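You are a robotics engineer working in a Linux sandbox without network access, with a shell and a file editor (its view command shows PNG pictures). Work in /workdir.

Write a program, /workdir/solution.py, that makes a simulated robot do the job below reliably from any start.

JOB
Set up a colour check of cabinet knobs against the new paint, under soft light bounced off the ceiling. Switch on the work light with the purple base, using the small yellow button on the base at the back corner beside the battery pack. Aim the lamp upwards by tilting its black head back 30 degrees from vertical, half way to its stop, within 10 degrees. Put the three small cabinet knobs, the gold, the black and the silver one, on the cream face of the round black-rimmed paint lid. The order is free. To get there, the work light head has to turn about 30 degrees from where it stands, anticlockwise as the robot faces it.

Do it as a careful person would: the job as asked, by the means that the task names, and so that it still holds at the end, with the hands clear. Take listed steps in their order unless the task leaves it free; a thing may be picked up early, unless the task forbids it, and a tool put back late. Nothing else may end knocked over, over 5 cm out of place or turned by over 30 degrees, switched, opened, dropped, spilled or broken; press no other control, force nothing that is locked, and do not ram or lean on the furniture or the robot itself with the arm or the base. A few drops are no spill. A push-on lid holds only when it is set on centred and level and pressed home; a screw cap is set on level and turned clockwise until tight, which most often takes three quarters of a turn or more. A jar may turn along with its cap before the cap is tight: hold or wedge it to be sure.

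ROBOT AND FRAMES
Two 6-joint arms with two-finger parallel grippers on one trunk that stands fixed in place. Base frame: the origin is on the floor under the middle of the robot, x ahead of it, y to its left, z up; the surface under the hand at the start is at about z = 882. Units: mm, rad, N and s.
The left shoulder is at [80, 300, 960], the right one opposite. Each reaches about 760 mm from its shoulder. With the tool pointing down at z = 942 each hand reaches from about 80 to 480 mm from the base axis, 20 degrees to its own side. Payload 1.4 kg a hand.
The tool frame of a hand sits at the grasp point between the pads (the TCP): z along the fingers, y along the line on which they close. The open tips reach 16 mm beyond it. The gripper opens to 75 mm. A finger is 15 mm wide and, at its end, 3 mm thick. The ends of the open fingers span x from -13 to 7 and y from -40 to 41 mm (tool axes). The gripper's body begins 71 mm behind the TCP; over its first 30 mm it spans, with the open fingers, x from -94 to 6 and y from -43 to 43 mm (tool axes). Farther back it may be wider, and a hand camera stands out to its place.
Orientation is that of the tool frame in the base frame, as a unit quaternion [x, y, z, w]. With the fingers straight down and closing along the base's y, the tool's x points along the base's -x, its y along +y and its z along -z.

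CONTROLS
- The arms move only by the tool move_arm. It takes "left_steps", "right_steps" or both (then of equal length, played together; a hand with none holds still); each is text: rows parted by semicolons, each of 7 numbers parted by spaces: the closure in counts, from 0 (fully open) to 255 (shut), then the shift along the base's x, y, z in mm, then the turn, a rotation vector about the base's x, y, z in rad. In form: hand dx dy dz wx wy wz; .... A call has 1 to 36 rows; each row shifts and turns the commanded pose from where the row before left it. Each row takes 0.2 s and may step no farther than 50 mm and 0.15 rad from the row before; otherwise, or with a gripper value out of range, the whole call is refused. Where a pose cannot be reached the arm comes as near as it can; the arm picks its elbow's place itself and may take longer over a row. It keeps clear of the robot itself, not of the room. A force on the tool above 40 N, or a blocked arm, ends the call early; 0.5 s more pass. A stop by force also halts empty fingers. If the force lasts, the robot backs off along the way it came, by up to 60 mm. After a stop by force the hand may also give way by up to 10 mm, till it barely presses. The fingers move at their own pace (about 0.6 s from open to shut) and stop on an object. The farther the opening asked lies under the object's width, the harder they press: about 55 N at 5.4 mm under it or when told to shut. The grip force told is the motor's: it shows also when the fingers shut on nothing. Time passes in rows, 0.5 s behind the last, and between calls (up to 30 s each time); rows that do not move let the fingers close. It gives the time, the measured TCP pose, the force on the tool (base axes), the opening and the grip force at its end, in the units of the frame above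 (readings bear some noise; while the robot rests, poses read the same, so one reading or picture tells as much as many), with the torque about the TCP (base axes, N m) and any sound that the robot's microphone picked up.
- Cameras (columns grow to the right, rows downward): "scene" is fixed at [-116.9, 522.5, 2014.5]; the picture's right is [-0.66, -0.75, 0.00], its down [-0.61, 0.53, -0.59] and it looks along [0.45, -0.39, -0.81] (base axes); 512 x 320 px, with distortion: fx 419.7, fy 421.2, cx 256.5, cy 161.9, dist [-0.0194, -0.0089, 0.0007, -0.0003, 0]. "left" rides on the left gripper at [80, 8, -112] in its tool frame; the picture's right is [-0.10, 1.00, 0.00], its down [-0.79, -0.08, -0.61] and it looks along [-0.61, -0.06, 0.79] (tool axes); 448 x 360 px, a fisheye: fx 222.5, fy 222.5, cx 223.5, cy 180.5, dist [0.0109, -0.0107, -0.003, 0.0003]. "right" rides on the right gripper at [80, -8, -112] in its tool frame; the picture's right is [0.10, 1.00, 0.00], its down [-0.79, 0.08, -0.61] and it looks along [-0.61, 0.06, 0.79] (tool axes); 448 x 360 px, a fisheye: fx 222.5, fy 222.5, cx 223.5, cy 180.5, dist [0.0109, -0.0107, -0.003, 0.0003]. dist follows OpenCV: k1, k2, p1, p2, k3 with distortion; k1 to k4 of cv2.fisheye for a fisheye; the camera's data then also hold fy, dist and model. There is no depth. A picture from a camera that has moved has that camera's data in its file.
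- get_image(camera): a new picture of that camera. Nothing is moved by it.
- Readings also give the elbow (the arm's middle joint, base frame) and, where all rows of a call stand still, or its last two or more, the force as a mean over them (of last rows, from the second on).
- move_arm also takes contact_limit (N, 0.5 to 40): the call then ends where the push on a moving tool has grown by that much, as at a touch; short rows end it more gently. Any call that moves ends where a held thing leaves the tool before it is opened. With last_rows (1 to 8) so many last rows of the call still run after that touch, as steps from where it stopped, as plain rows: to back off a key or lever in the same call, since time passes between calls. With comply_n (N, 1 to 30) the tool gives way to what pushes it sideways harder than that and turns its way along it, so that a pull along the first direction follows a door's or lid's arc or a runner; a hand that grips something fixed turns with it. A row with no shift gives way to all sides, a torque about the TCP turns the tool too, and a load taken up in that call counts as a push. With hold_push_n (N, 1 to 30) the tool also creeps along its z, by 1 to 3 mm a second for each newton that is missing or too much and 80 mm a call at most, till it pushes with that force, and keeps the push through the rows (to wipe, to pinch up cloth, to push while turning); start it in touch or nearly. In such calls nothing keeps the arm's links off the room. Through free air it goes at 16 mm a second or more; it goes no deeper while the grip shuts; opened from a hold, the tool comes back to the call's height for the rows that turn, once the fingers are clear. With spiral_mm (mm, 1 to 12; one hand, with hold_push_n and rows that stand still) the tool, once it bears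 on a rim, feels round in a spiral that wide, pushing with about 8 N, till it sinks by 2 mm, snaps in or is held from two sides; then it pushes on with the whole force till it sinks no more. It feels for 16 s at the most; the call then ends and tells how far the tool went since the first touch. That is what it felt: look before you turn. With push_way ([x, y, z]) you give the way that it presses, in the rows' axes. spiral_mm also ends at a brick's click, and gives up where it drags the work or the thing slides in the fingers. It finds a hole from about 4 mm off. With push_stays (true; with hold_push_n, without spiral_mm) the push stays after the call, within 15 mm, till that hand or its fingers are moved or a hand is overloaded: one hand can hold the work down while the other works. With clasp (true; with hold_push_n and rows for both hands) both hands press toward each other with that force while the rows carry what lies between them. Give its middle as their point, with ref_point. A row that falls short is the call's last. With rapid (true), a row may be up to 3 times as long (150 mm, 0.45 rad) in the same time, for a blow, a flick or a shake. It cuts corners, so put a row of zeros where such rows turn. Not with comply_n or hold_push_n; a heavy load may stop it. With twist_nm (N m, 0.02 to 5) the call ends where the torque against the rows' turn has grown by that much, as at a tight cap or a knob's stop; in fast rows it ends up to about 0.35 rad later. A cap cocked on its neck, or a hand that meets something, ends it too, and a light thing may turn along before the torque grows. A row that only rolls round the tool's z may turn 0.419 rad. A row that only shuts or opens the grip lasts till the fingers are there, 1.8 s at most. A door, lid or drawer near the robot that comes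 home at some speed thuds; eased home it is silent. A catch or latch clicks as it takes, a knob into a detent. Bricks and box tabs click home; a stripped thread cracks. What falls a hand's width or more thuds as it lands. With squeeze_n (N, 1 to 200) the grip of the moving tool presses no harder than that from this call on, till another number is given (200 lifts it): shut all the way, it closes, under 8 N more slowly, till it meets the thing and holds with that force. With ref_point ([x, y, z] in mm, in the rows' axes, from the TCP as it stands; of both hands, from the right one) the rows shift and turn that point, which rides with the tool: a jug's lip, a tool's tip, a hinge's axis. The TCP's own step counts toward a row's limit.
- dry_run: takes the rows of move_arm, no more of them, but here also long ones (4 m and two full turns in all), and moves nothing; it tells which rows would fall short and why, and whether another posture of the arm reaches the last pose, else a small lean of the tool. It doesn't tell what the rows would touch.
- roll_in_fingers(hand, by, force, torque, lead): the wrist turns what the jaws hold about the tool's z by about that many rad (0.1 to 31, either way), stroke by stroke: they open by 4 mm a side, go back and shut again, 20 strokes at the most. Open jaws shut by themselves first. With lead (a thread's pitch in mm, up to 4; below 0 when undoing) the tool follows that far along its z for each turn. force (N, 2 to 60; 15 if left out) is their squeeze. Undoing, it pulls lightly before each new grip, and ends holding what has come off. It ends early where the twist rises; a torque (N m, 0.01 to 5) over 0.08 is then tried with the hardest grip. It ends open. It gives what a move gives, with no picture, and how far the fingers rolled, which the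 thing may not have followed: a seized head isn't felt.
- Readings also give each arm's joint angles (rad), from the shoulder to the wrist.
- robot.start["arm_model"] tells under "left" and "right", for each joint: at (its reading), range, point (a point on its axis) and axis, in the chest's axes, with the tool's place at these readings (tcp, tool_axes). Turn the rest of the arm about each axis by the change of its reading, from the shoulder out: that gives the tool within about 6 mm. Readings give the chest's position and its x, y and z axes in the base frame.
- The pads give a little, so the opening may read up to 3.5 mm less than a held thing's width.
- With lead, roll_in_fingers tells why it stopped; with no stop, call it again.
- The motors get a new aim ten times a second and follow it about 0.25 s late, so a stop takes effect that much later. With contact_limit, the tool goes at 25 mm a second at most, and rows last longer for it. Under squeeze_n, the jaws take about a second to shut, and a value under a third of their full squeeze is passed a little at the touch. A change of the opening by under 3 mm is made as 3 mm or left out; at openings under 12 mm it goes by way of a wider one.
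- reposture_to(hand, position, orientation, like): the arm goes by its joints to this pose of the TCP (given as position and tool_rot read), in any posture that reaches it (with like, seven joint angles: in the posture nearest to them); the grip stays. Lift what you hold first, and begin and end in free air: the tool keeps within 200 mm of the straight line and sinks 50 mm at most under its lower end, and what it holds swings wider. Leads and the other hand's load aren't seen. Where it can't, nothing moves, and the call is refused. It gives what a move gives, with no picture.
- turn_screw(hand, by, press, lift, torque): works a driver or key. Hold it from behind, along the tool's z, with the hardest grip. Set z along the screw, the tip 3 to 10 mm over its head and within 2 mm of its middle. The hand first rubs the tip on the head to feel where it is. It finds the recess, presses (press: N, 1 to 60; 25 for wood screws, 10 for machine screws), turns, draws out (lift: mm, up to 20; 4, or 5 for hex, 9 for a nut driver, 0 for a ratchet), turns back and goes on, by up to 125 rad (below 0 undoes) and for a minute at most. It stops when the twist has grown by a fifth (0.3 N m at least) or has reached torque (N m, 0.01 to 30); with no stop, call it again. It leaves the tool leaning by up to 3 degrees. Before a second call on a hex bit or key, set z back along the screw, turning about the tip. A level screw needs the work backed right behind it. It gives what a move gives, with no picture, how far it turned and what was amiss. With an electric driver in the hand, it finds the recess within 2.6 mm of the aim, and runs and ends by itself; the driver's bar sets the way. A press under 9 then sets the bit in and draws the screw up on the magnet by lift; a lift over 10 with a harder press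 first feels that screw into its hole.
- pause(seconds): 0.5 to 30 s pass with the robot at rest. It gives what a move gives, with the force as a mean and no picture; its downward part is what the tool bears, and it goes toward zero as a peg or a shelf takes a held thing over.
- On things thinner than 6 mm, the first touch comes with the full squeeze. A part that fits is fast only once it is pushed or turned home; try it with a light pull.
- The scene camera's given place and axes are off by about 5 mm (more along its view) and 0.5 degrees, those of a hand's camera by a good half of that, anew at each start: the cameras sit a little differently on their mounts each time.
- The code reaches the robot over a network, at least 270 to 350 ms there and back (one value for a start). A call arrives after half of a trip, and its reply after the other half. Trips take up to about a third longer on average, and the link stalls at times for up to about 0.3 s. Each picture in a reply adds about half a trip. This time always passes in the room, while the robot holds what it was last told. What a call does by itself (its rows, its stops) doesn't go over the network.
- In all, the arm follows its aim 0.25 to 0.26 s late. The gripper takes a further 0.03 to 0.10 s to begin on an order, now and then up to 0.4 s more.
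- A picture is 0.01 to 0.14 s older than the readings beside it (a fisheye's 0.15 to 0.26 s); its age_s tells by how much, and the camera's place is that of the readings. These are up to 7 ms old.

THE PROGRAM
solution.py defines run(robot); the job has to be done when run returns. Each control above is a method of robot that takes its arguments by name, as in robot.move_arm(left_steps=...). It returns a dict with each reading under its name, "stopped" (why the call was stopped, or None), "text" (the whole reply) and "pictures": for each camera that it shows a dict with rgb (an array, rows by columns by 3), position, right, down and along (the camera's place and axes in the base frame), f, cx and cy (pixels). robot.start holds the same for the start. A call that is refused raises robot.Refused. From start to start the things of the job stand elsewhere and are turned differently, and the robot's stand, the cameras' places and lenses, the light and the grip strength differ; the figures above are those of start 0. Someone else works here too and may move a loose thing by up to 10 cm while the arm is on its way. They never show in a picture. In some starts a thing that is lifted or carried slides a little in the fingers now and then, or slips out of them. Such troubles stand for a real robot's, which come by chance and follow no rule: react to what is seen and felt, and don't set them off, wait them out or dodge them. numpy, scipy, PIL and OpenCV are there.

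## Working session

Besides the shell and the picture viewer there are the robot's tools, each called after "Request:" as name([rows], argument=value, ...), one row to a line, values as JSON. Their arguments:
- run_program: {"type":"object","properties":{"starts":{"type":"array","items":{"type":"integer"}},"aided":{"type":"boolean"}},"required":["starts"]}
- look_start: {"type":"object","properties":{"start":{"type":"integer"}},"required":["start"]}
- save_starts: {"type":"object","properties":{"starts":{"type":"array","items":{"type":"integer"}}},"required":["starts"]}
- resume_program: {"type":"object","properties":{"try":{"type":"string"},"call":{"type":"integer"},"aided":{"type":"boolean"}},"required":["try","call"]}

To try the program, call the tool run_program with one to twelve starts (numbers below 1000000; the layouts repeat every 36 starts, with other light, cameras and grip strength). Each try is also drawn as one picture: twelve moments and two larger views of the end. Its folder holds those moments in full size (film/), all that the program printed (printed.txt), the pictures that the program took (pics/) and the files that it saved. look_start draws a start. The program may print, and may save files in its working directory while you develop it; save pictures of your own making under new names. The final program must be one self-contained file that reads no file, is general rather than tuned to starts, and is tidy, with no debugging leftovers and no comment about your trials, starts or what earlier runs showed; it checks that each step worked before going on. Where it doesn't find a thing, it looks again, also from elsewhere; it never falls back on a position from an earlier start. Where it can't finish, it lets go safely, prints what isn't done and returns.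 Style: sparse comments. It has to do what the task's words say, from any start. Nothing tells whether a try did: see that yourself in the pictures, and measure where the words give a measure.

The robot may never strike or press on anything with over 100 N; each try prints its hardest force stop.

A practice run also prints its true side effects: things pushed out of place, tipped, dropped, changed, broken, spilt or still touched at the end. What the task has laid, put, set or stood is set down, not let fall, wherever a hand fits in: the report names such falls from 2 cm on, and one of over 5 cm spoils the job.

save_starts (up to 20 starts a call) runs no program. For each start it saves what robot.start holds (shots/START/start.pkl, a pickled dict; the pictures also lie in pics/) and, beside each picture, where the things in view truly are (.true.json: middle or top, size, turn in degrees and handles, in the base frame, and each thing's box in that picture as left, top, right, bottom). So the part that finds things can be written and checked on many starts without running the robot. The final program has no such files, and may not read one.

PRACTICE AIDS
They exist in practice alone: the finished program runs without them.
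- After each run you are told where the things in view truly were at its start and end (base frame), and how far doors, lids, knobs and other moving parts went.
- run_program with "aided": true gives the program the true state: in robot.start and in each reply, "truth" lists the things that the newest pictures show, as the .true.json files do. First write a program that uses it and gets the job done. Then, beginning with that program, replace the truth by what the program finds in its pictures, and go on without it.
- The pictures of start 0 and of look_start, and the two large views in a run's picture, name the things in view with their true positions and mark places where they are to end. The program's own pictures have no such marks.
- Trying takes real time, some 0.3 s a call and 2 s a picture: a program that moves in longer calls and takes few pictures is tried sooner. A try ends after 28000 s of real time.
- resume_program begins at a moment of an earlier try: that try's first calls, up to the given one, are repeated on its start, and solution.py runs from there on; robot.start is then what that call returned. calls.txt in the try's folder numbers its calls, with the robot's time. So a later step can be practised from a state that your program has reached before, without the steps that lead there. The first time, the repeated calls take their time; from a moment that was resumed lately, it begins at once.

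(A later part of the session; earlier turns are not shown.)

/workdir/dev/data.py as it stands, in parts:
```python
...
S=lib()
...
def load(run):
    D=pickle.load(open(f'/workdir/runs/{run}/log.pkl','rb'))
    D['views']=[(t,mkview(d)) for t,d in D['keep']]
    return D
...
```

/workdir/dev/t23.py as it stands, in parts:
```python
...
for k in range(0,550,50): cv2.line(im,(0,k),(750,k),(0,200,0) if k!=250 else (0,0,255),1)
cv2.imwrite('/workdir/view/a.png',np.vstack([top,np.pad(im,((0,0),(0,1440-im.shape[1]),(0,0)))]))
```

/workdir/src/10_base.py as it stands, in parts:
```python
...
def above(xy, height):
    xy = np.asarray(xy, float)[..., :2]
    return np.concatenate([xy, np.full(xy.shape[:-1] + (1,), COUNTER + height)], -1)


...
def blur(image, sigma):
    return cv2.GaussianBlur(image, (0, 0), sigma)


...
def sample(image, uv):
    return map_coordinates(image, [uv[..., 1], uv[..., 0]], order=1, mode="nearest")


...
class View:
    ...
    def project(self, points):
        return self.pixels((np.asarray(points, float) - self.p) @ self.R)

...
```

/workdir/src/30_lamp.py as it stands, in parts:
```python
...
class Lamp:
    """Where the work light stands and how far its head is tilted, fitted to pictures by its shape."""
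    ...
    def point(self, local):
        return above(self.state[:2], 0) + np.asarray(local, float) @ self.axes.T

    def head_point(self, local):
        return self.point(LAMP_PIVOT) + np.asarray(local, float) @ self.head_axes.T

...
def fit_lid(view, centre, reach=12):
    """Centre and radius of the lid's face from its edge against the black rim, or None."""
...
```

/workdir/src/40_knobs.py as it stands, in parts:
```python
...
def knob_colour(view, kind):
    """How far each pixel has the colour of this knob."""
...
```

Request:
run_program(starts=[0,5], aided=true)

```text
start 0: the program ran to its end; ended at 516 s after 247 calls; force stops 0; side effects: none; picture: runs/009_start0/film.png
truly, at the start (base frame, mm): work light button middle [553.0, 262.0, 948.0], slid to -0.0 (shut 0.0, open 3.0); work light head middle [609.0, 141.0, 1030.0], turned to 0.0 degrees (shut 0.0, open 60.0); cabinet knob middle [526.0, 10.0, 929.0], turned -99.0 degrees; paint can lid middle [635.0, -72.0, 918.0], turned -90.0 degrees; cabinet knob middle [420.0, 52.0, 929.0], turned 132.0 degrees; cabinet knob middle [509.0, -40.0, 929.0], turned 22.0 degrees; dishwasher rinse button middle [388.0, -275.0, 755.0], slid to -0.0 (shut 0.0, open 3.0); dishwasher start button middle [388.0, -335.0, 755.0], slid to -0.0 (shut 0.0, open 3.0); dishwasher cancel button middle [388.0, -395.0, 755.0], slid to -0.0 (shut 0.0, open 3.0); flat screwdriver middle [529.0, -172.0, 929.0], turned 18.0 degrees; paint brush middle [498.0, -455.0, 959.0], turned -170.0 degrees; battery pack middle [545.0, 205.0, 968.0], turned 45.0 degrees; work light middle [570.0, 180.0, 980.0], turned 45.0 degrees; painting set box middle [555.0, -500.0, 949.0], turned -169.0 degrees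; cardboard insert middle [555.0, -500.0, 935.0], turned -169.0 degrees; roller cover middle [502.0, -541.0, 982.0], turned -162.0 degrees
truly, at the end (base frame, mm): work light button middle [554.0, 262.0, 948.0], slid to -0.0 (shut 0.0, open 3.0); work light head middle [609.0, 141.0, 1030.0], turned to 29.8 degrees (shut 0.0, open 60.0); cabinet knob middle [627.0, -40.0, 936.0], turned -109.0 degrees; paint can lid middle [636.0, -72.0, 918.0], turned -90.0 degrees; cabinet knob middle [645.0, -85.0, 936.0], turned 107.0 degrees; cabinet knob middle [661.0, -32.0, 936.0], turned 2.0 degrees; paint brush middle [498.0, -455.0, 959.0], turned -170.0 degrees; roller cover middle [502.0, -541.0, 982.0], turned -162.0 degrees; cardboard insert middle [555.0, -500.0, 935.0], turned -169.0 degrees; painting set box middle [555.0, -500.0, 949.0], turned -169.0 degrees; plaster flake middle [287.0, -702.0, 916.0], turned -40.0 degrees; flat screwdriver middle [529.0, -172.0, 929.0], turned 18.0 degrees; dishwasher cancel button middle [388.0, -395.0, 755.0], slid to -0.0 (shut 0.0, open 3.0); dishwasher start button middle [388.0, -335.0, 755.0], slid to -0.0 (shut 0.0, open 3.0); crumpled shrink wrap middle [410.0, -716.0, 929.0], its own corners [[324.0, -655.0, 921.0], [352.0, -790.0, 923.0], [479.0, -769.0, 917.0], [462.0, -651.0, 915.0]], 47% lying open; dishwasher rinse button middle [388.0, -275.0, 755.0], slid to -0.0 (shut 0.0, open 3.0)
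truly, parts that move: work light button slides from 0 (shut) to 3 (open) mm: -0 at the start, -0 to 1 on the way, -0 at the end; work light head turns from 0 (shut) to 60 (open) degrees: 0 at the start, 0 to 29.8 on the way, 29.8 at the end; dishwasher rinse button slides from 0 (shut) to 3 (open) mm: -0 at the start, -0 to -0 on the way, -0 at the end; dishwasher start button slides from 0 (shut) to 3 (open) mm: -0 at the start, -0 to -0 on the way, -0 at the end; dishwasher cancel button slides from 0 (shut) to 3 (open) mm: -0 at the start, -0 to -0 on the way, -0 at the end; peninsula top drawer slides from 0 (shut) to 400 (open) mm: 0 at the start, 0 to 0 on the way, 0 at the end
Not done: not seen on the lid: silver

start 5: the program ran to its end; ended at 451 s after 209 calls; force stops 0; side effects: none; picture: runs/009_start5/film.png
truly, at the start (base frame, mm): work light button middle [553.0, 112.0, 948.0], slid to -0.0 (shut 0.0, open 3.0); work light head middle [609.0, -9.0, 1030.0], turned to 0.0 degrees (shut 0.0, open 60.0); cabinet knob middle [465.0, -179.0, 929.0], turned -54.0 degrees; paint can lid middle [635.0, -222.0, 918.0], turned -90.0 degrees; cabinet knob middle [408.0, -93.0, 929.0], turned 124.0 degrees; cabinet knob middle [477.0, -231.0, 929.0], turned 104.0 degrees; flat screwdriver middle [529.0, -322.0, 929.0], turned 18.0 degrees; dishwasher rinse button middle [388.0, -425.0, 755.0], slid to -0.0 (shut 0.0, open 3.0); dishwasher start button middle [388.0, -485.0, 755.0], slid to -0.0 (shut 0.0, open 3.0); terry rag middle [540.0, 464.0, 927.0], its own corners [[456.0, 501.0, 922.0], [426.0, 458.0, 925.0], [596.0, 460.0, 933.0], [644.0, 513.0, 919.0]], 35% lying open; dishwasher cancel button middle [388.0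, -545.0, 755.0], slid to -0.0 (shut 0.0, open 3.0); peninsula top drawer middle [605.0, 276.0, 774.0], slid to 0.0 (shut 0.0, open 400.0); battery pack middle [545.0, 55.0, 968.0], turned 45.0 degrees; paint brush middle [498.0, -605.0, 959.0], turned -170.0 degrees; work light middle [570.0, 30.0, 980.0], turned 45.0 degrees; small terry rag middle [690.0, 401.0, 929.0], its own corners [[719.0, 498.0, 921.0], [686.0, 490.0, 933.0], [666.0, 315.0, 925.0], [719.0, 301.0, 918.0]], 33% lying open
truly, at the end (base frame, mm): work light button middle [553.0, 112.0, 948.0], slid to -0.0 (shut 0.0, open 3.0); work light head middle [609.0, -9.0, 1030.0], turned to 28.5 degrees (shut 0.0, open 60.0); cabinet knob middle [647.0, -237.0, 936.0], turned -65.0 degrees; paint can lid middle [635.0, -222.0, 918.0], turned -90.0 degrees; cabinet knob middle [408.0, -93.0, 929.0], turned 124.0 degrees; cabinet knob middle [637.0, -187.0, 936.0], turned 106.0 degrees; flat screwdriver middle [529.0, -322.0, 929.0], turned 18.0 degrees; paint brush middle [498.0, -605.0, 959.0], turned -170.0 degrees; dishwasher rinse button middle [388.0, -425.0, 755.0], slid to -0.0 (shut 0.0, open 3.0); roller cover middle [502.0, -691.0, 982.0], turned -162.0 degrees; terry rag middle [540.0, 464.0, 927.0], its own corners [[456.0, 501.0, 922.0], [426.0, 458.0, 925.0], [596.0, 460.0, 933.0], [644.0, 513.0, 919.0]], 35% lying open; cardboard insert middle [555.0, -650.0, 935.0], turned -169.0 degrees; painting set box middle [555.0, -650.0, 949.0], turned -169.0 degrees; paint pail middle [695.0, -376.0, 998.0], turned -90.0 degrees
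truly, parts that move: work light button slides from 0 (shut) to 3 (open) mm: -0 at the start, -0 to 1.4 on the way, -0 at the end; work light head turns from 0 (shut) to 60 (open) degrees: 0 at the start, 0 to 28.5 on the way, 28.5 at the end; dishwasher rinse button slides from 0 (shut) to 3 (open) mm: -0 at the start, -0 to -0 on the way, -0 at the end; dishwasher start button slides from 0 (shut) to 3 (open) mm: -0 at the start, -0 to -0 on the way, -0 at the end; dishwasher cancel button slides from 0 (shut) to 3 (open) mm: -0 at the start, -0 to -0 on the way, -0 at the end; peninsula top drawer slides from 0 (shut) to 400 (open) mm: 0 at the start, 0 to 0 on the way, 0 at the end; dishwasher door turns from 0 (shut) to 88 (open) degrees: -0 at the start, -0 to -0 on the way, -0 at the end
Not done: not seen on the lid: black, silver
```

```bash
cd /workdir && cat runs/009_start0/notes.txt; cd dev; python3 - <<'E'
from data import *
print([(i,t) for i,(t,v) in enumerate(load('009_start0')['views'])])
E
```

```text
19 calibrate 4 [ 1.2 0.1 -0.1 0.8 3.6 1.5] [-6. -1.9 2.4] [ 3.8 1. -1.7]
19   find gold 4 [515. 5.7 937.5] 0.80
19   find black 4 [408. 47.7 937.5] 0.85
19   find silver 4 [500. -43.8 937.5] 0.65
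19 stock [622.7 -75.9] gold [-108.   82.] black [-215.  124.] silver [-123.   32.]
25   find silver 1 [500. -43.3 937.5] 0.69
28   find silver 1 [500. -42.3 937.5] 0.76
31 pick silver tilt 42 aside 10 miss [-1.6 0.2 -2.3]
34 gap 28.70
38 carry 16 [-0.5 0.3 65.5] 28.70
42    down [2.6 0.8 7.8] 3.13 [6.9 3.3 3.5]
43    down [2.6 0.8 6.6] 4.38 [7.4 3.7 4.1]
44    down [2.4 0.8 7.1] 7.44 [7.5 3.5 4.2]
45    down [2.5 0.8 7.9] 10.65 [6.8 3.8 3.4]
46    down [2.3 0.7 6.4] 11.71 [1.4 1.1 2.2]
47    down [2. 1.9 7.1] 14.86 [7.1 2.5 5.6]
51 let go [608.1 -48.1 940.7]
59   find gold 2 [515.5 6.7 937.5] 0.83
59   find black 2 [409. 48.2 937.5] 0.88
59   find silver 2 [ 611. -389.8 937.5] 0.57
59 stock [623. -75.7] gold [-108.   82.] black [-214.  124.] silver [ -12. -314.]
64   find gold 1 [515. 6.7 937.5] 0.90
67   find gold 1 [514.5 7.2 937.5] 0.87
70 pick gold tilt 42 aside 0 miss [-2.8 -0.7 -3.7]
73 gap 28.90
77 carry 16 [-0.7 0.2 65.5] 28.90
81    down [3.2 1.5 7.6] 2.62 [6.9 3.2 4.3]
82    down [3.3 1.6 7.7] 5.25 [7.1 4.1 4.5]
83    down [2.9 1.4 7. ] 7.02 [5.5 2.7 5. ]
84    down [3. 1.8 7.5] 10.04 [6.8 3.3 5.8]
85    down [3. 1.8 7.5] 12.46 [11.7 4.8 5.8]
86    down [2.8 1.4 6.7] 14.20 [5.9 2.8 4.4]
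90 let go [608.6 -48.1 945.2]
99   find gold 2 [622.5 -39.3 941.5] 0.77
99   find black 2 [409. 48.2 937.5] 0.88
99   find silver 2 [ 611. -389.3 937.5] 0.55
99 stock [623.8 -75.5] gold [-1. 36.] black [-215.  124.] silver [ -13. -314.]
105   find black 1 [408.5 48.2 937.5] 0.88
108   find black 1 [409. 48.7 937.5] 0.65
111 pick black tilt 41 aside 0 miss [ 1.2 -0.5 -0.3]
114 gap 28.90
118 carry 16 [-0.1 -0. 65.6] 28.90
122    down [-0.1 -0.1 2.4] 2.00 [7.7 2.6 0.9]
123    down [-0.4 -0.2 2.3] 4.33 [8.5 3.2 2.1]
124    down [0.3 0.1 2. ] 6.54 [6.3 2. 2.1]
128 let go [631. -90.8 951.3]
136   find gold 2 [621.5 -39.3 941.5] 0.76
136   find black 2 [637.5 -88.3 941.5] 0.82
136   find silver 2 [ 610.5 -389.3 937.5] 0.41
136 stock [623.9 -75.3] gold [-2. 36.] black [ 14. -13.]
139   find gold 3 [621.5 -39.3 941.5] 0.71
139   find black 3 [637.5 -88.3 941.5] 0.66
139   find silver 3 [ 610.5 -389.3 937.5] 0.27
139 stock [623.9 -75.3] gold [-2. 36.] black [ 14. -13.]
142   find gold 3 [621. -39.3 941.5] 0.44
142   find black 3 [641.5 -88.8 941.5] 0.37
142   find silver 3 [ 592.5 -466.3 937.5] 0.25
142 stock [623.7 -75.6]
145   find gold 3 [622.5 -42.8 941.5] 0.65
145   find black 3 [641.5 -88.8 941.5] 0.37
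145   find silver 3 [ 614.5 -386.8 937.5] 0.36
145 stock [623.2 -76. ] gold [-1. 33.]
148   find gold 3 [621.5 -41.8 941.5] 0.67
148   find black 3 [635.5 -87.8 941.5] 0.42
148   find silver 3 [ 614.5 -386.8 937.5] 0.36
148 stock [623.8 -75.9] gold [-2. 34.]
151   find gold 3 [623. -42.8 941.5] 0.67
151   find black 3 [635.5 -87.8 941.5] 0.42
151   find silver 3 [ 614.5 -386.8 937.5] 0.28
151 stock [623.2 -75. ] gold [-0. 32.]
154   find gold 3 [620.5 -40.3 941.5] 0.70
154   find black 3 [638. -85.8 941.5] 0.60
154   find silver 3 [ 575. -465.8 937.5] 0.39
154 stock [623.5 -75.2] gold [-3. 35.] black [ 14. -11.]
160   find gold 2 [622. -39.8 941.5] 0.75
160   find black 2 [637.5 -86.8 941.5] 0.80
160   find silver 2 [ 609.5 -389.3 937.5] 0.45
160 stock [623.9 -75.4] gold [-2. 36.] black [ 14. -11.]
163   find gold 3 [621.5 -39.8 941.5] 0.70
163   find black 3 [638.5 -88.3 941.5] 0.62
163   find silver 3 [ 609.5 -389.3 937.5] 0.30
163 stock [623.9 -75.4] gold [-2. 36.] black [ 15. -13.]
166   find gold 3 [623.5 -42.8 941.5] 0.44
166   find black 3 [639. -90.8 941.5] 0.35
166   find silver 3 [ 581. -467.3 937.5] 0.25
166 stock [623.7 -75.7]
169   find gold 3 [622.5 -42.8 941.5] 0.65
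169   find black 3 [639. -90.8 941.5] 0.35
169   find silver 3 [ 615. -386.3 937.5] 0.35
169 stock [623.3 -76. ] gold [-1. 33.]
172   find gold 3 [622. -42.8 941.5] 0.68
172   find black 3 [635. -86.8 941.5] 0.40
172   find silver 3 [ 615. -386.3 937.5] 0.35
172 stock [623.8 -75.9] gold [-2. 33.]
175   find gold 3 [622. -42.8 941.5] 0.68
175   find black 3 [635. -86.8 941.5] 0.40
175   find silver 3 [ 615. -386.8 937.5] 0.28
175 stock [623.3 -74.9] gold [-1. 32.]
178   find gold 3 [620.5 -40.8 941.5] 0.71
178   find black 3 [636.5 -85.8 941.5] 0.60
178   find silver 3 [ 576. -465.8 937.5] 0.38
178 stock [624.1 -75.2] gold [-4. 34.] black [ 12. -11.]
184 lamp [560. 177.5 -46.1 10.5]
191 head 68 [ 5.590e+02 1.775e+02 -4.610e+01 2.000e-01]
195   hold miss [0.3 1. 1.2]
196   gripped [-2. 0.7 -5.2] 30.00
196   rest 29.75 [-1.6 -1.4 0. ] [ 0.3 -0.2 1.5]
197   rest 1.78 [3.1 2. 2.5] [2.2 3.4 2.9]
198   rest -0.30 [3.8 3.1 3.9] [2.9 1.7 2.8]
199   sprang [ 2.2 -0.2 1. ]
207 head 68 [559. 177.5 -45.8 31.8]
224 calibrate 4 [-0.4 1.1 -0.7 6. -1.1 -0.6] [10.8 3.1 -0.1] [-0.9 0.8 0.6]
224 lamp [559.5 178.5 -45.4 27.5]
230 button [-0.3 0.3 0. ]
233 button [-1.3 0.8 0. ]
237    press [0.4 0.4 2.4] [ 5.9 -0.2 1.2] False
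238    press [-0.2 1.2 0.2] [7.3 0.6 3.6] False
239    press [-0.5 0.4 1. ] [ 1.6 -1. 1.1] True
[(0, 'scene'), (1, 'survey'), (2, 'survey'), (3, 'survey'), (4, 'survey'), (5, 'pick'), (6, 'pick'), (7, 'grasp'), (8, 'carry'), (9, 'down'), (10, 'survey'), (11, 'survey'), (12, 'pick'), (13, 'pick'), (14, 'grasp'), (15, 'carry'), (16, 'down'), (17, 'survey'), (18, 'survey'), (19, 'pick'), (20, 'pick'), (21, 'grasp'), (22, 'carry'), (23, 'down'), (24, 'survey'), (25, 'survey'), (26, 'survey'), (27, 'survey'), (28, 'survey'), (29, 'survey'), (30, 'survey'), (31, 'survey'), (32, 'survey'), (33, 'survey'), (34, 'survey'), (35, 'survey'), (36, 'survey'), (37, 'survey'), (38, 'survey'), (39, 'survey'), (40, 'find_lamp'), (41, 'find_lamp'), (42, 'aim_head'), (43, 'aim_head'), (44, 'aim_head'), (45, 'aim_head'), (46, 'switch_on'), (47, 'scene dark'), (48, 'left'), (49, 'left'), (50, 'left'), (51, 'left'), (52, 'press'), (53, 'press'), (54, 'switch_on'), (55, 'scene lit')]
```

```bash
cd /workdir/dev && cat > crop.py <<'E'
from data import *
import cv2
def crop(v,P,half=55,z=4,extra=None):
    c=v.project(P).astype(int); im=v.rgb.astype(np.uint8)[...,::-1] if extra is None else np.repeat((extra*255).clip(0,255).astype(np.uint8)[...,None],3,2)
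    im=np.pad(im,((400,400),(400,400),(0,0)))[c[1]+400-half*2//3:c[1]+400+half*2//3,c[0]+400-half:c[0]+400+half]
    return cv2.resize(im[::-1,::-1].copy(),None,fx=z,fy=z,interpolation=cv2.INTER_CUBIC)
def save(rows): cv2.imwrite('/workdir/view/a.png',np.vstack([np.hstack(r) for r in rows]))
E
cat > t25.py <<'E'
from crop import *
D=load('009_start0'); V=[v for t,v in D['views']]; P=S.above([623,-72],20)
E=load('009_start5'); W=[v for t,v in E['views'] if t=='survey']; Q=S.above([617,-218],20)
rows=[]
for vs,p in (([V[i] for i in (10,11,24,29)],P),([W[i] for i in (4,5,6,7)],Q)):
    rows.append([crop(v,p) for v in vs]); rows.append([crop(v,p,extra=S.knob_colour(v,'silver')) for v in vs])
save(rows)
E
python3 t25.py; grep -v "down\|press" ../runs/009_start5/notes.txt | awk 'NR<32 || /head|lamp|button|hold|grip|rest|sprang|calib/'; grep "down\|press" ../runs/009_start5/notes.txt
```

```text
19 calibrate 4 [-0.5 -0.3 -0.1 -3.5 -2.5 1.9] [-39.1 -6.5 5.5] [ 1.1 2. -5. ]
19   find gold 4 [ 447.6 -179.5 937.5] 0.90
19   find black 4 [389.1 -94.5 937.5] 0.82
19   find silver 4 [ 461.1 -231.5 937.5] 0.83
19 stock [ 617.2 -221.3] gold [-170.   42.] black [-228.  127.] silver [-156.  -10.]
24   find silver 1 [ 461.1 -232.5 937.5] 0.75
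27   find silver 1 [ 460.1 -231. 937.5] 0.79
30 pick silver tilt 38 aside 0 miss [-1.4 -1.6 -0.3]
33 gap 29.30
37 carry 16 [ 0.3 -0.1 66.3] 29.30
52 let go [ 618.1 -189.8 946.6]
61   find gold 2 [ 447.6 -179.5 937.5] 0.92
61   find black 2 [388.6 -94. 937.5] 0.86
61   find silver 2 [ 626.6 -184. 941.5] 0.54
61 stock [ 617.5 -221.5] gold [-170.   42.] black [-229.  128.] silver [ 9. 38.]
66   find gold 1 [ 447.1 -179.5 937.5] 0.94
69   find gold 1 [ 446.6 -179.5 937.5] 0.91
72 pick gold tilt 37 aside 0 miss [ 0.9 -0. 0.8]
75 gap 29.30
79 carry 16 [ 0.1 -0.5 66.3] 29.30
92 let go [ 623.5 -237. 944.7]
100   find gold 2 [ 634.6 -236.5 941.5] 0.79
100   find black 2 [388.6 -94. 937.5] 0.86
100   find silver 2 [ 625.1 -184. 941.5] 0.49
100 stock [ 617.6 -221.3] gold [ 17. -15.] black [-229.  127.]
103   find gold 3 [ 634.6 -237. 941.5] 0.79
103   find black 3 [388.6 -94.5 937.5] 0.82
103   find silver 3 [ 625.1 -184. 941.5] 0.31
103 stock [ 617.6 -221.3] gold [ 17. -16.] black [-229.  127.]
106   find gold 3 [ 635.1 -237.5 941.5] 0.78
106   find black 3 [389.1 -94.5 937.5] 0.84
148 lamp [551.5 29.8 -45.8 2.2]
155 head 62 [550.5 29.8 -44.1 0.8]
159   hold miss [ 0.9 -1. -0.6]
160   gripped [1.1 1.3 0.5] 29.90
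160   rest 29.25 [1.5 0. 2. ] [ 0. -0.2 0.3]
161   rest 1.30 [3.4 0.1 2.8] [3.3 0.5 2.5]
162   sprang [-3.1 1.6 -2.5]
170 head 62 [550.2 30.5 -44.1 30. ]
187 calibrate 4 [-1.3 -0.2 -0.1 0.2 -1.7 3. ] [-23.9 0.5 -3.8] [ 0.9 0.1 -3.1]
187 lamp [550.2 32.5 -43.9 26.8]
193 button [0. 0. 0.]
196 button [0. 0. 0.]
41    down [-1.3 0.1 9. ] 1.96 [-4.6 -1.2 -0.6]
42    down [-1. 0.2 8.3] 3.75 [-3.1 0.4 -0.9]
43    down [-0.9 0.2 4.9] 2.89 [-2.7 0.1 0.1]
44    down [0.6 0.5 4.5] 4.93 [-1.8 -0.6 0.6]
45    down [ 1.8 -0.5 4.4] 7.35 [2.3 0.8 3.7]
46    down [1.8 0.8 4.1] 9.58 [5.2 1.6 4.5]
47    down [ 2.7 -0.3 3.8] 11.76 [5.6 1.9 4.6]
48    down [ 2.5 -0.3 3.9] 14.36 [5.3 2. 4.5]
83    down [-0.3 0.9 7. ] 0.74 [-3.1 -0.7 -0.3]
84    down [-0.5 -0.3 4.3] 0.49 [-0.1 -0.5 -0.6]
85    down [-0.7 -0.3 3.9] 2.67 [-0.2 0.3 -0.2]
86    down [-0. -0.2 3.3] 4.54 [1.3 1.3 1.3]
87    down [ 1.7 -0.1 1.9] 5.65 [4.6 0.9 3.1]
88    down [2.1 0. 2.2] 8.40 [ 4. -0.3 2.8]
200    press [-0.6 0.1 1.8] [ 6.2 -1.2 1.2] False
201    press [-0.5 0.2 -0.5] [ 6. -0.3 1.8] True
```

View /workdir/view/a.png

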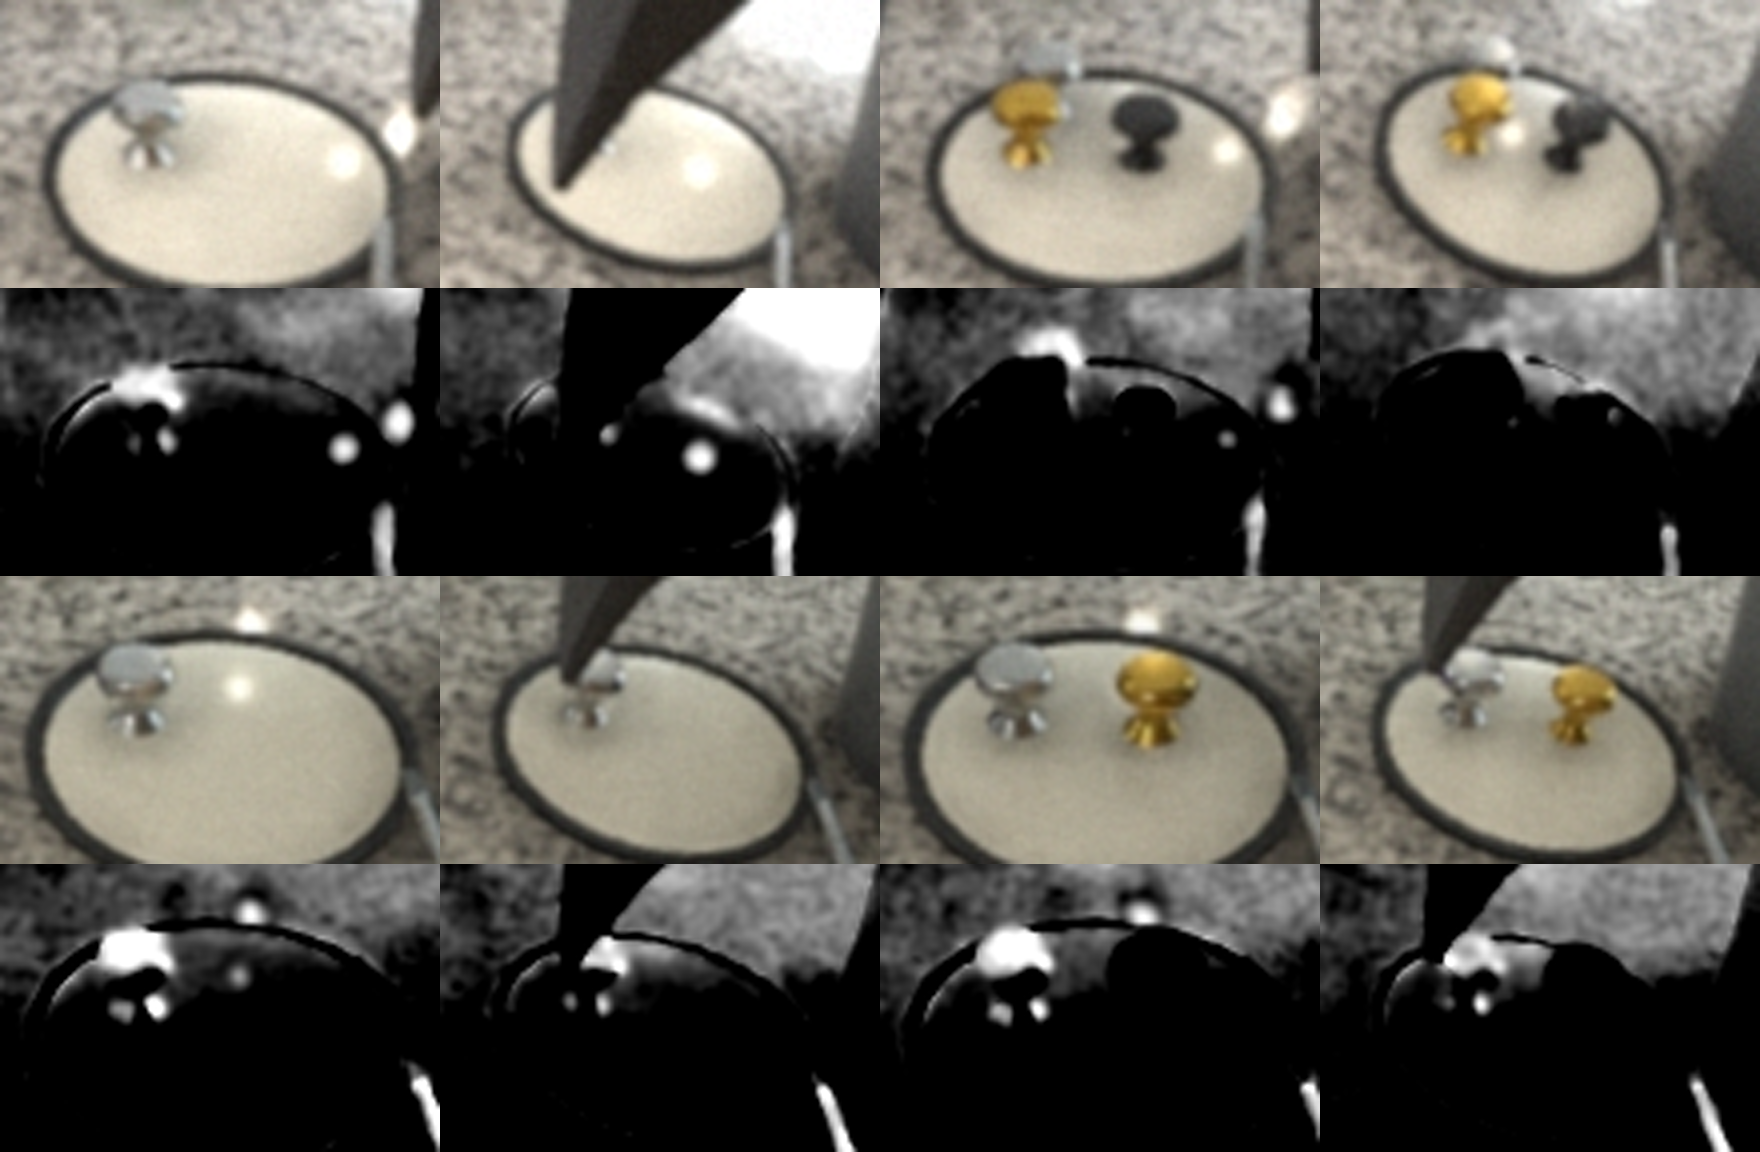

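```bash
cd /workdir/dev && cat > t26.py <<'E'
from crop import *
np.set_printoptions(precision=2,suppress=True,linewidth=200)
rows=[]
for run,c in (('009_start0',(559,177.5)),('009_start5',(550,31))):
    D=load(run); a,b=[v for t,v in D['views'] if t=='switch_on']; sa,sb=[v for t,v in D['views'] if t.startswith('scene ')]
    lamp=S.Lamp(*c,-45,30); P=lamp.point([90,0,80])
    def ratio(a,b): 
        r=np.log((S.blur(b.rgb.mean(-1),1)+5)/(S.blur(a.rgb.mean(-1),1)+5)); return r-np.median(r[a.free>0])
    rows.append([crop(a,P,110,2),crop(b,P,110,2),crop(b,P,110,2,0.5+2*ratio(a,b)),crop(sb,P,110,2,0.5+2*ratio(sa,sb))])
    for x,y in ((a,b),(sa,sb)):
        r=ratio(x,y)
        print(run,[float(np.median(S.sample(r,x.project(lamp.point([[f+d,l,0] for d in range(-10,11,4) for l in range(-60,61,5)])))).round(3)) for f in (110,140,170,200,250)], 'face',S.sample(r,x.project(lamp.head_point([[15,l,z] for l in (-20,0,20) for z in (-20,0,20)]))))
save(rows)
for h in (3,5,7):
    S.LID_RIM_HEIGHT=h
    for run in ('009_start5','009_start0'):
        D=load(run); out=[]
        for t,v in D['views'][:9]:
            if t in('survey','pick','carry'):
                c=S.fit_lid(v,[617,-221] if run[-1]=='5' else [623,-75]); 
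                if c is not None: out.append(c)
        out=np.array(out); print(h,run,'x',out[:,0],'r',out[:,2])
E
python3 t26.py
```

```text
009_start0 [0.04399999976158142, 0.010999999940395355, 0.07400000095367432, 0.12200000137090683, 0.09099999815225601] face [0.1  0.1  0.07 0.08 0.06 0.03 0.08 0.06 0.03]
009_start0 [0.014000000432133675, 0.04600000008940697, 0.1889999955892563, 0.1679999977350235, 0.12099999934434891] face [0.21 0.26 0.29 0.24 0.28 0.31 0.24 0.28 0.27]
009_start5 [0.04800000041723251, -0.010999999940395355, 0.0689999982714653, 0.14800000190734863, 0.10000000149011612] face [ 0.23  0.23  0.24  0.05  0.04  0.05  0.01 -0.    0.05]
009_start5 [0.08799999952316284, 0.020999999716877937, 0.017000000923871994, 0.017999999225139618, 0.04600000008940697] face [0.08 0.08 0.09 0.09 0.08 0.08 0.09 0.08 0.08]
3 009_start5 x [621.31 620.73 621.52 622.16 624.76 625.58 624.18] r [67.92 68.07 68.12 67.95 67.68 67.93 68.62]
3 009_start0 x [626.87 626.59 627.1  626.67 628.53 631.16 629.78] r [68.26 68.09 67.89 67.46 67.47 67.89 68.09]
5 009_start5 x [618.52 618.45 618.49 618.83 619.61 619.48 619.72] r [67.4  67.49 67.58 67.43 66.56 66.59 67.13]
5 009_start0 x [624.11 624.37 624.16 623.46 623.95 625.39 624.76] r [67.74 67.51 67.36 66.96 66.17 66.09 66.36]
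7 009_start5 x [615.75 616.15 615.47 615.48 614.37 613.34 615.23] r [66.86 66.94 67.05 66.87 65.37 65.2  65.57]
7 009_start0 x [621.36 622.13 621.26 620.25 619.43 619.39 619.7 ] r [67.21 66.96 66.87 66.42 64.85 64.31 64.59]
```

View /workdir/view/a.png

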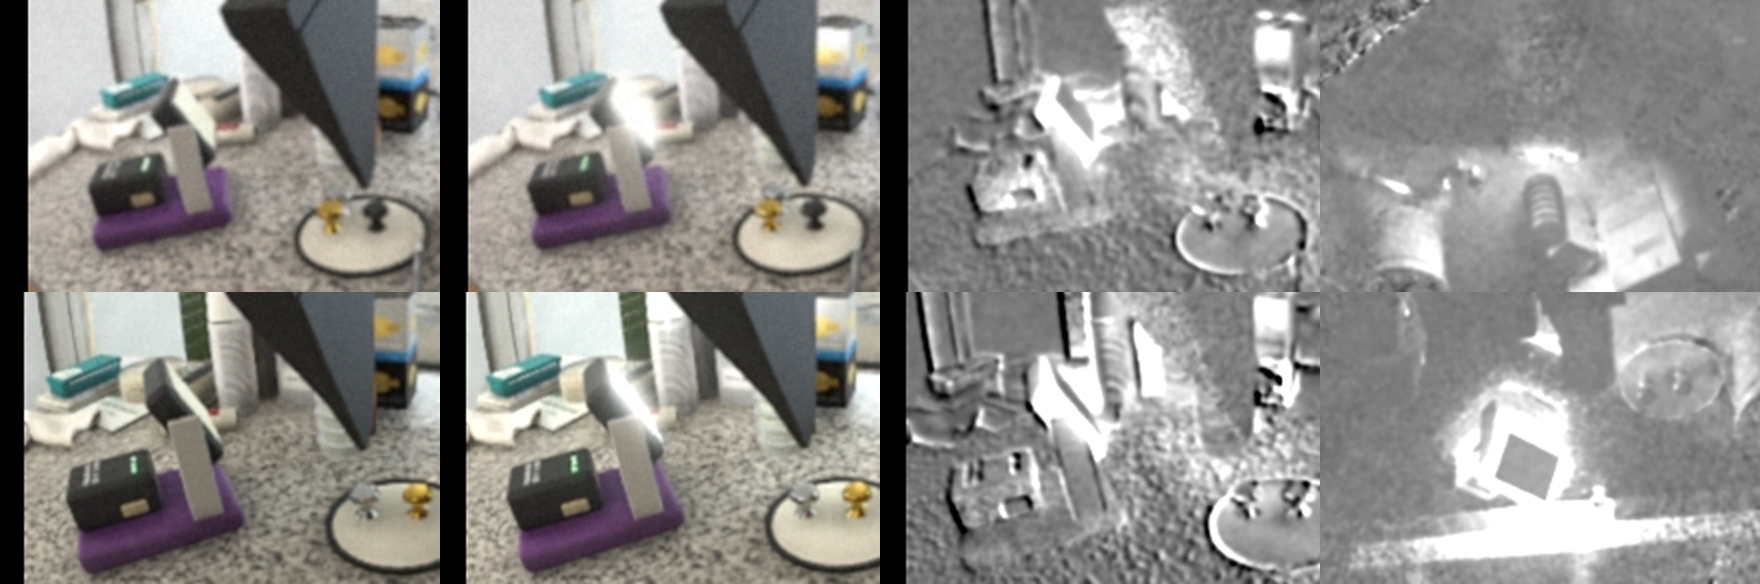

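```bash
cd /workdir; ls; ls dev runs 2>/dev/null | head -100; cat src/10_base.py
```

```text
dev
pics
runs
shots
solution.py
src
start0
view
dev:
D1.pkl
build.sh
cam.py
crop.py
data.py
exp1.py
jl.py
kin.py
lib0.py
lib1.py
mont.py
moves.py
rec.py
reg.py
show.py
survey_run.py
t1.py
t10.py
t11.py
t12.py
t13.py
t14.py
t15.py
t16.py
t17.py
t18.py
t19.py
t2.py
t20.py
t21.py
t22.py
t23.py
t24.py
t25.py
t26.py
t3.py
t4.py
t5.py
t6.py
t7.py
t8.py
t9.py
tab.py

runs:
002_start1
004_start0
005_start0
005_start11
005_start24
005_start25
006_start0
006_start24
007_start1
007_start14
007_start25
007_start26
007_start29
007_start3
007_start5
007_start7
008_start0
009_start0
009_start5
"""Colour check: three knobs onto the paint lid, the lamp head tilted back, the work light on.

All places are kept in one frame: the counter as the scene camera sees it. Each hand picture is
located on the counter's speckle pattern, which also tells where that hand truly is.
"""
import itertools

import cv2
import numpy as np
from scipy.ndimage import gaussian_filter1d, map_coordinates
from scipy.optimize import least_squares
from scipy.spatial.transform import Rotation

# Sizes in mm; heights are above the counter.
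COUNTER = 915.0
LID_FACE_RADIUS, LID_RADIUS, LID_RIM_HEIGHT, LID_FACE_HEIGHT = 67.2, 75.0, 6.0, 4.0
KNOB_RADIUS, KNOB_WAIST, KNOB_TOP = 15.5, 22.5, 28.0
# The lamp's own axes: x the way it shines, y to its left, z up.
LAMP_BUTTON = np.array([-70.0, 46.0, 35.0])
LAMP_PIVOT = np.array([55.0, 0.0, 115.0])
HEAD_GOAL = 30.0
FINGER_TIP = np.array([5.5, 1.5, 16.0])
OPEN, SQUEEZE = 75.0, 35.0

UP = np.array([0.0, 0.0, 1.0])
CELL = 1.5
XS, YS = np.arange(280, 820, CELL), np.arange(-620, 560, CELL)


class Trouble(Exception):
    """A step could not be carried out."""


def turn(vector):
    return Rotation.from_rotvec(vector).as_matrix()


def turn_between(a, b):
    return Rotation.from_matrix(b @ a.T).as_rotvec()


def pointing(bearing, tilt):
    """Tool axes with level jaws and the fingers tilted from straight down toward a bearing."""
    return Rotation.from_euler("ZY", [bearing, 180 - tilt], degrees=True).as_matrix()


def heading(bearing):
    return np.array([np.cos(np.radians(bearing)), np.sin(np.radians(bearing)), 0.0])


def above(xy, height):
    xy = np.asarray(xy, float)[..., :2]
    return np.concatenate([xy, np.full(xy.shape[:-1] + (1,), COUNTER + height)], -1)


def apart(a, b):
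    return np.hypot(a[0] - b[0], a[1] - b[1])


def blur(image, sigma):
    return cv2.GaussianBlur(image, (0, 0), sigma)


def ramp(value, low, high):
    return np.clip((value - low) / (high - low), 0, 1)


def sample(image, uv):
    return map_coordinates(image, [uv[..., 1], uv[..., 0]], order=1, mode="nearest")


def climb(score, x, steps, halvings=4):
    """Pattern search for the greatest score."""
    x, steps = np.array(x, float), np.array(steps, float)
    best = score(x)
    for _ in range(halvings + 1):
        for _ in range(25):
            before = best
            for step in np.vstack([np.diag(steps), -np.diag(steps)]):
                value = score(x + step)
                if value > best:
                    best, x = value, x + step
            if best == before:
                break
        steps /= 2
    return x, best


class View:
    """A picture with its camera."""

    def __init__(self, picture):
        self.rgb = np.asarray(picture["rgb"], np.float32)
        self.p = np.array(picture["position"], float)
        axes = np.array([picture["right"], picture["down"], picture["along"]]).T
        self.R = Rotation.from_matrix(axes).as_matrix()
        self.f = np.array([picture["f"], picture.get("fy", picture["f"])])
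        self.centre = np.array([picture["cx"], picture["cy"]])
        self.dist = np.array(picture.get("dist", np.zeros(5)), float)
        self.fisheye = picture.get("model") == "fisheye"
        self.tints = {}
        self.free = np.zeros(self.rgb.shape[:2], np.uint8)
        self.free[2:-2, 2:-2] = 1
        if self.fisheye:
            rows, cols = np.indices(self.free.shape)
            self.free[np.hypot(cols - self.centre[0], rows - self.centre[1]) > self.f[0]] = 0

    def pixels(self, v):
        k = self.dist
        if self.fisheye:
            r = np.hypot(v[..., 0], v[..., 1]) + 1e-9
            a = np.arctan2(r, v[..., 2])
            b = np.minimum(a * a, 2.0)
            gain = a * (1 + b * (k[0] + b * (k[1] + b * (k[2] + b * k[3])))) / r
            return v[..., :2] * gain[..., None] * self.f + self.centre
        x, y = np.moveaxis(v[..., :2] / np.maximum(v[..., 2:], 1e-6), -1, 0)
        b = np.minimum(x * x + y * y, 2.0)
        gain = 1 + b * (k[0] + b * (k[1] + b * k[4]))
        xy = np.stack([x * gain + 2 * k[2] * x * y + k[3] * (b + 2 * x * x),
                       y * gain + 2 * k[3] * x * y + k[2] * (b + 2 * y * y)], -1)
        return xy * self.f + self.centre

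    def project(self, points):
        return self.pixels((np.asarray(points, float) - self.p) @ self.R)

    def sees(self, points):
        return sample(self.free, self.project(points)) > 0

    def plan(self, height, xs=XS, ys=YS, image=None):
        """The picture redrawn from above on a level plane, and where that is valid."""
        points = above(np.stack(np.meshgrid(xs, ys, indexing="ij"), -1), height)
        uv = self.project(points).astype(np.float32)
        rays = points - self.p
        valid = cv2.remap(self.free, uv, None, cv2.INTER_NEAREST) > 0
        valid &= -rays[..., 2] > 0.3 * np.linalg.norm(rays, axis=-1)
        return cv2.remap(self.rgb if image is None else image, uv, None, cv2.INTER_CUBIC).clip(0, 255), valid

    def balanced(self):
        """Colours relative to the counter's, which becomes (1, 1, 1)."""
        image, valid = self.plan(0, XS[::4], YS[::4])
        if valid.sum() < 50:
            return self.rgb / np.median(self.rgb[self.free > 0], axis=0)
        cells = image[valid] + 1
        level = cells.mean(-1, keepdims=True)
        plain = (np.ptp(cells, axis=-1) < 0.3 * level[:, 0]) & (level[:, 0] > 70) & (level[:, 0] < 215)
        if plain.sum() < 30:
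            plain[:] = True
        tint = np.median((cells / level)[plain], axis=0)
        return (self.rgb / (tint * np.median(level[plain]))).astype(np.float32)


def speckle(view):
    """The counter's pattern as a view shows it, freed from lighting."""
    image, valid = view.plan(0)
    weight = valid.astype(np.float32)
    grey = np.log(image.mean(-1) + 20) * weight

    def smooth(a, sigma):
        return blur(a, sigma) / (blur(weight, sigma) + 1e-4)

    band = (smooth(grey, 1.3) - smooth(grey, 5)) * weight
    return (band / np.sqrt(smooth(band * band, 8) + 0.03 ** 2)).clip(-2, 2), valid


def match_patches(view, pattern, reach, half=13):
    """Pairs of counter points: as the view places them, and where the pattern has them."""
    seen, valid = speckle(view)
    whole = cv2.blur(valid.astype(np.float32), (2 * half + 1,) * 2) > 0.9
    s = int(reach / CELL)
    padded = np.pad(pattern, s)
    pairs = []
    for i, j in itertools.product(range(half, len(XS) - half, half), range(half, len(YS) - half, half)):
        if not whole[i, j]:
            continue
        fit = cv2.matchTemplate(padded[i - half:i + half + 2 * s + 1, j - half:j + half + 2 * s + 1],
                                seen[i - half:i + half + 1, j - half:j + half + 1], cv2.TM_CCOEFF_NORMED)
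        a, b = np.unravel_index(fit.argmax(), fit.shape)
        if 0 < a < 2 * s and 0 < b < 2 * s and fit[a, b] > 0.45:
            fine = [(u - w) / (2 * (u + w - 2 * v) - 1e-9) for u, v, w in (fit[a - 1:a + 2, b], fit[a, b - 1:b + 2])]
            shift = (np.array([a, b]) - s + fine) * CELL
            pairs.append([XS[i], YS[j], XS[i] + shift[0], YS[j] + shift[1], fit[a, b]])
    pairs = np.array(pairs).reshape(-1, 5)
    return pairs[:, :2], pairs[:, 2:4], pairs[:, 4]


def locate(view, pattern, spread, reach):
    """Moves a view's camera till it agrees with the pattern.

    Gives the shift and turn and their covariance, or None with the camera left as it was.
    """
    p0, R0 = view.p, view.R
    prior = np.linalg.inv(spread)
    nudges = np.diag([0.01] * 3 + [1e-4] * 3)
    rng = np.random.default_rng(0)
    x = np.zeros(6)
    for reach, slack in ((reach, 6.0), (15, 3.0), (6, 1.5)):
        here, there, quality = match_patches(view, pattern, reach)
        if len(here) < 10:
            break
        rays = (above(here, 0) - view.p) @ view.R

        def miss(x):
            p, d = p0 + x[:3], rays @ (turn(x[3:]) @ R0).T
            return p[:2] + d[:, :2] * (COUNTER - p[2]) / np.minimum(d[:, 2:], -1e-3) - there

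        def slopes(x):
            return np.stack([(miss(x + n) - miss(x)) / n.sum() for n in nudges], -1)

        J = slopes(x)
        guesses = [x]
        for _ in range(120):
            few = rng.choice(len(here), 3, replace=False, p=quality ** 4 / (quality ** 4).sum())
            A, guess = J[few].reshape(-1, 6), x
            for _ in range(2):
                guess = guess - np.linalg.solve(A.T @ A + prior, A.T @ miss(guess)[few].ravel() + prior @ guess)
            guesses.append(guess)
        x = max(guesses, key=lambda g: np.exp(-(miss(g) ** 2).sum(1) / (2 * slack ** 2)).sum())
        for _ in range(6):
            error, J = miss(x), slopes(x)
            weight = 1 / (1 + (error ** 2).sum(1) / (slack / 2) ** 2) ** 2
            H = np.einsum("n,nai,naj->ij", weight, J, J) + prior
            x = x - np.linalg.solve(H, np.einsum("n,nai,na->i", weight, J, error) + prior @ x)
        view.p, view.R = p0 + x[:3], turn(x[3:]) @ R0
    else:
        agree = np.linalg.norm(miss(x), axis=1) < slack
        if agree.sum() >= max(14, 0.4 * len(agree)):
            return x, np.linalg.inv(H)
    view.p, view.R = p0, R0
    return None
```

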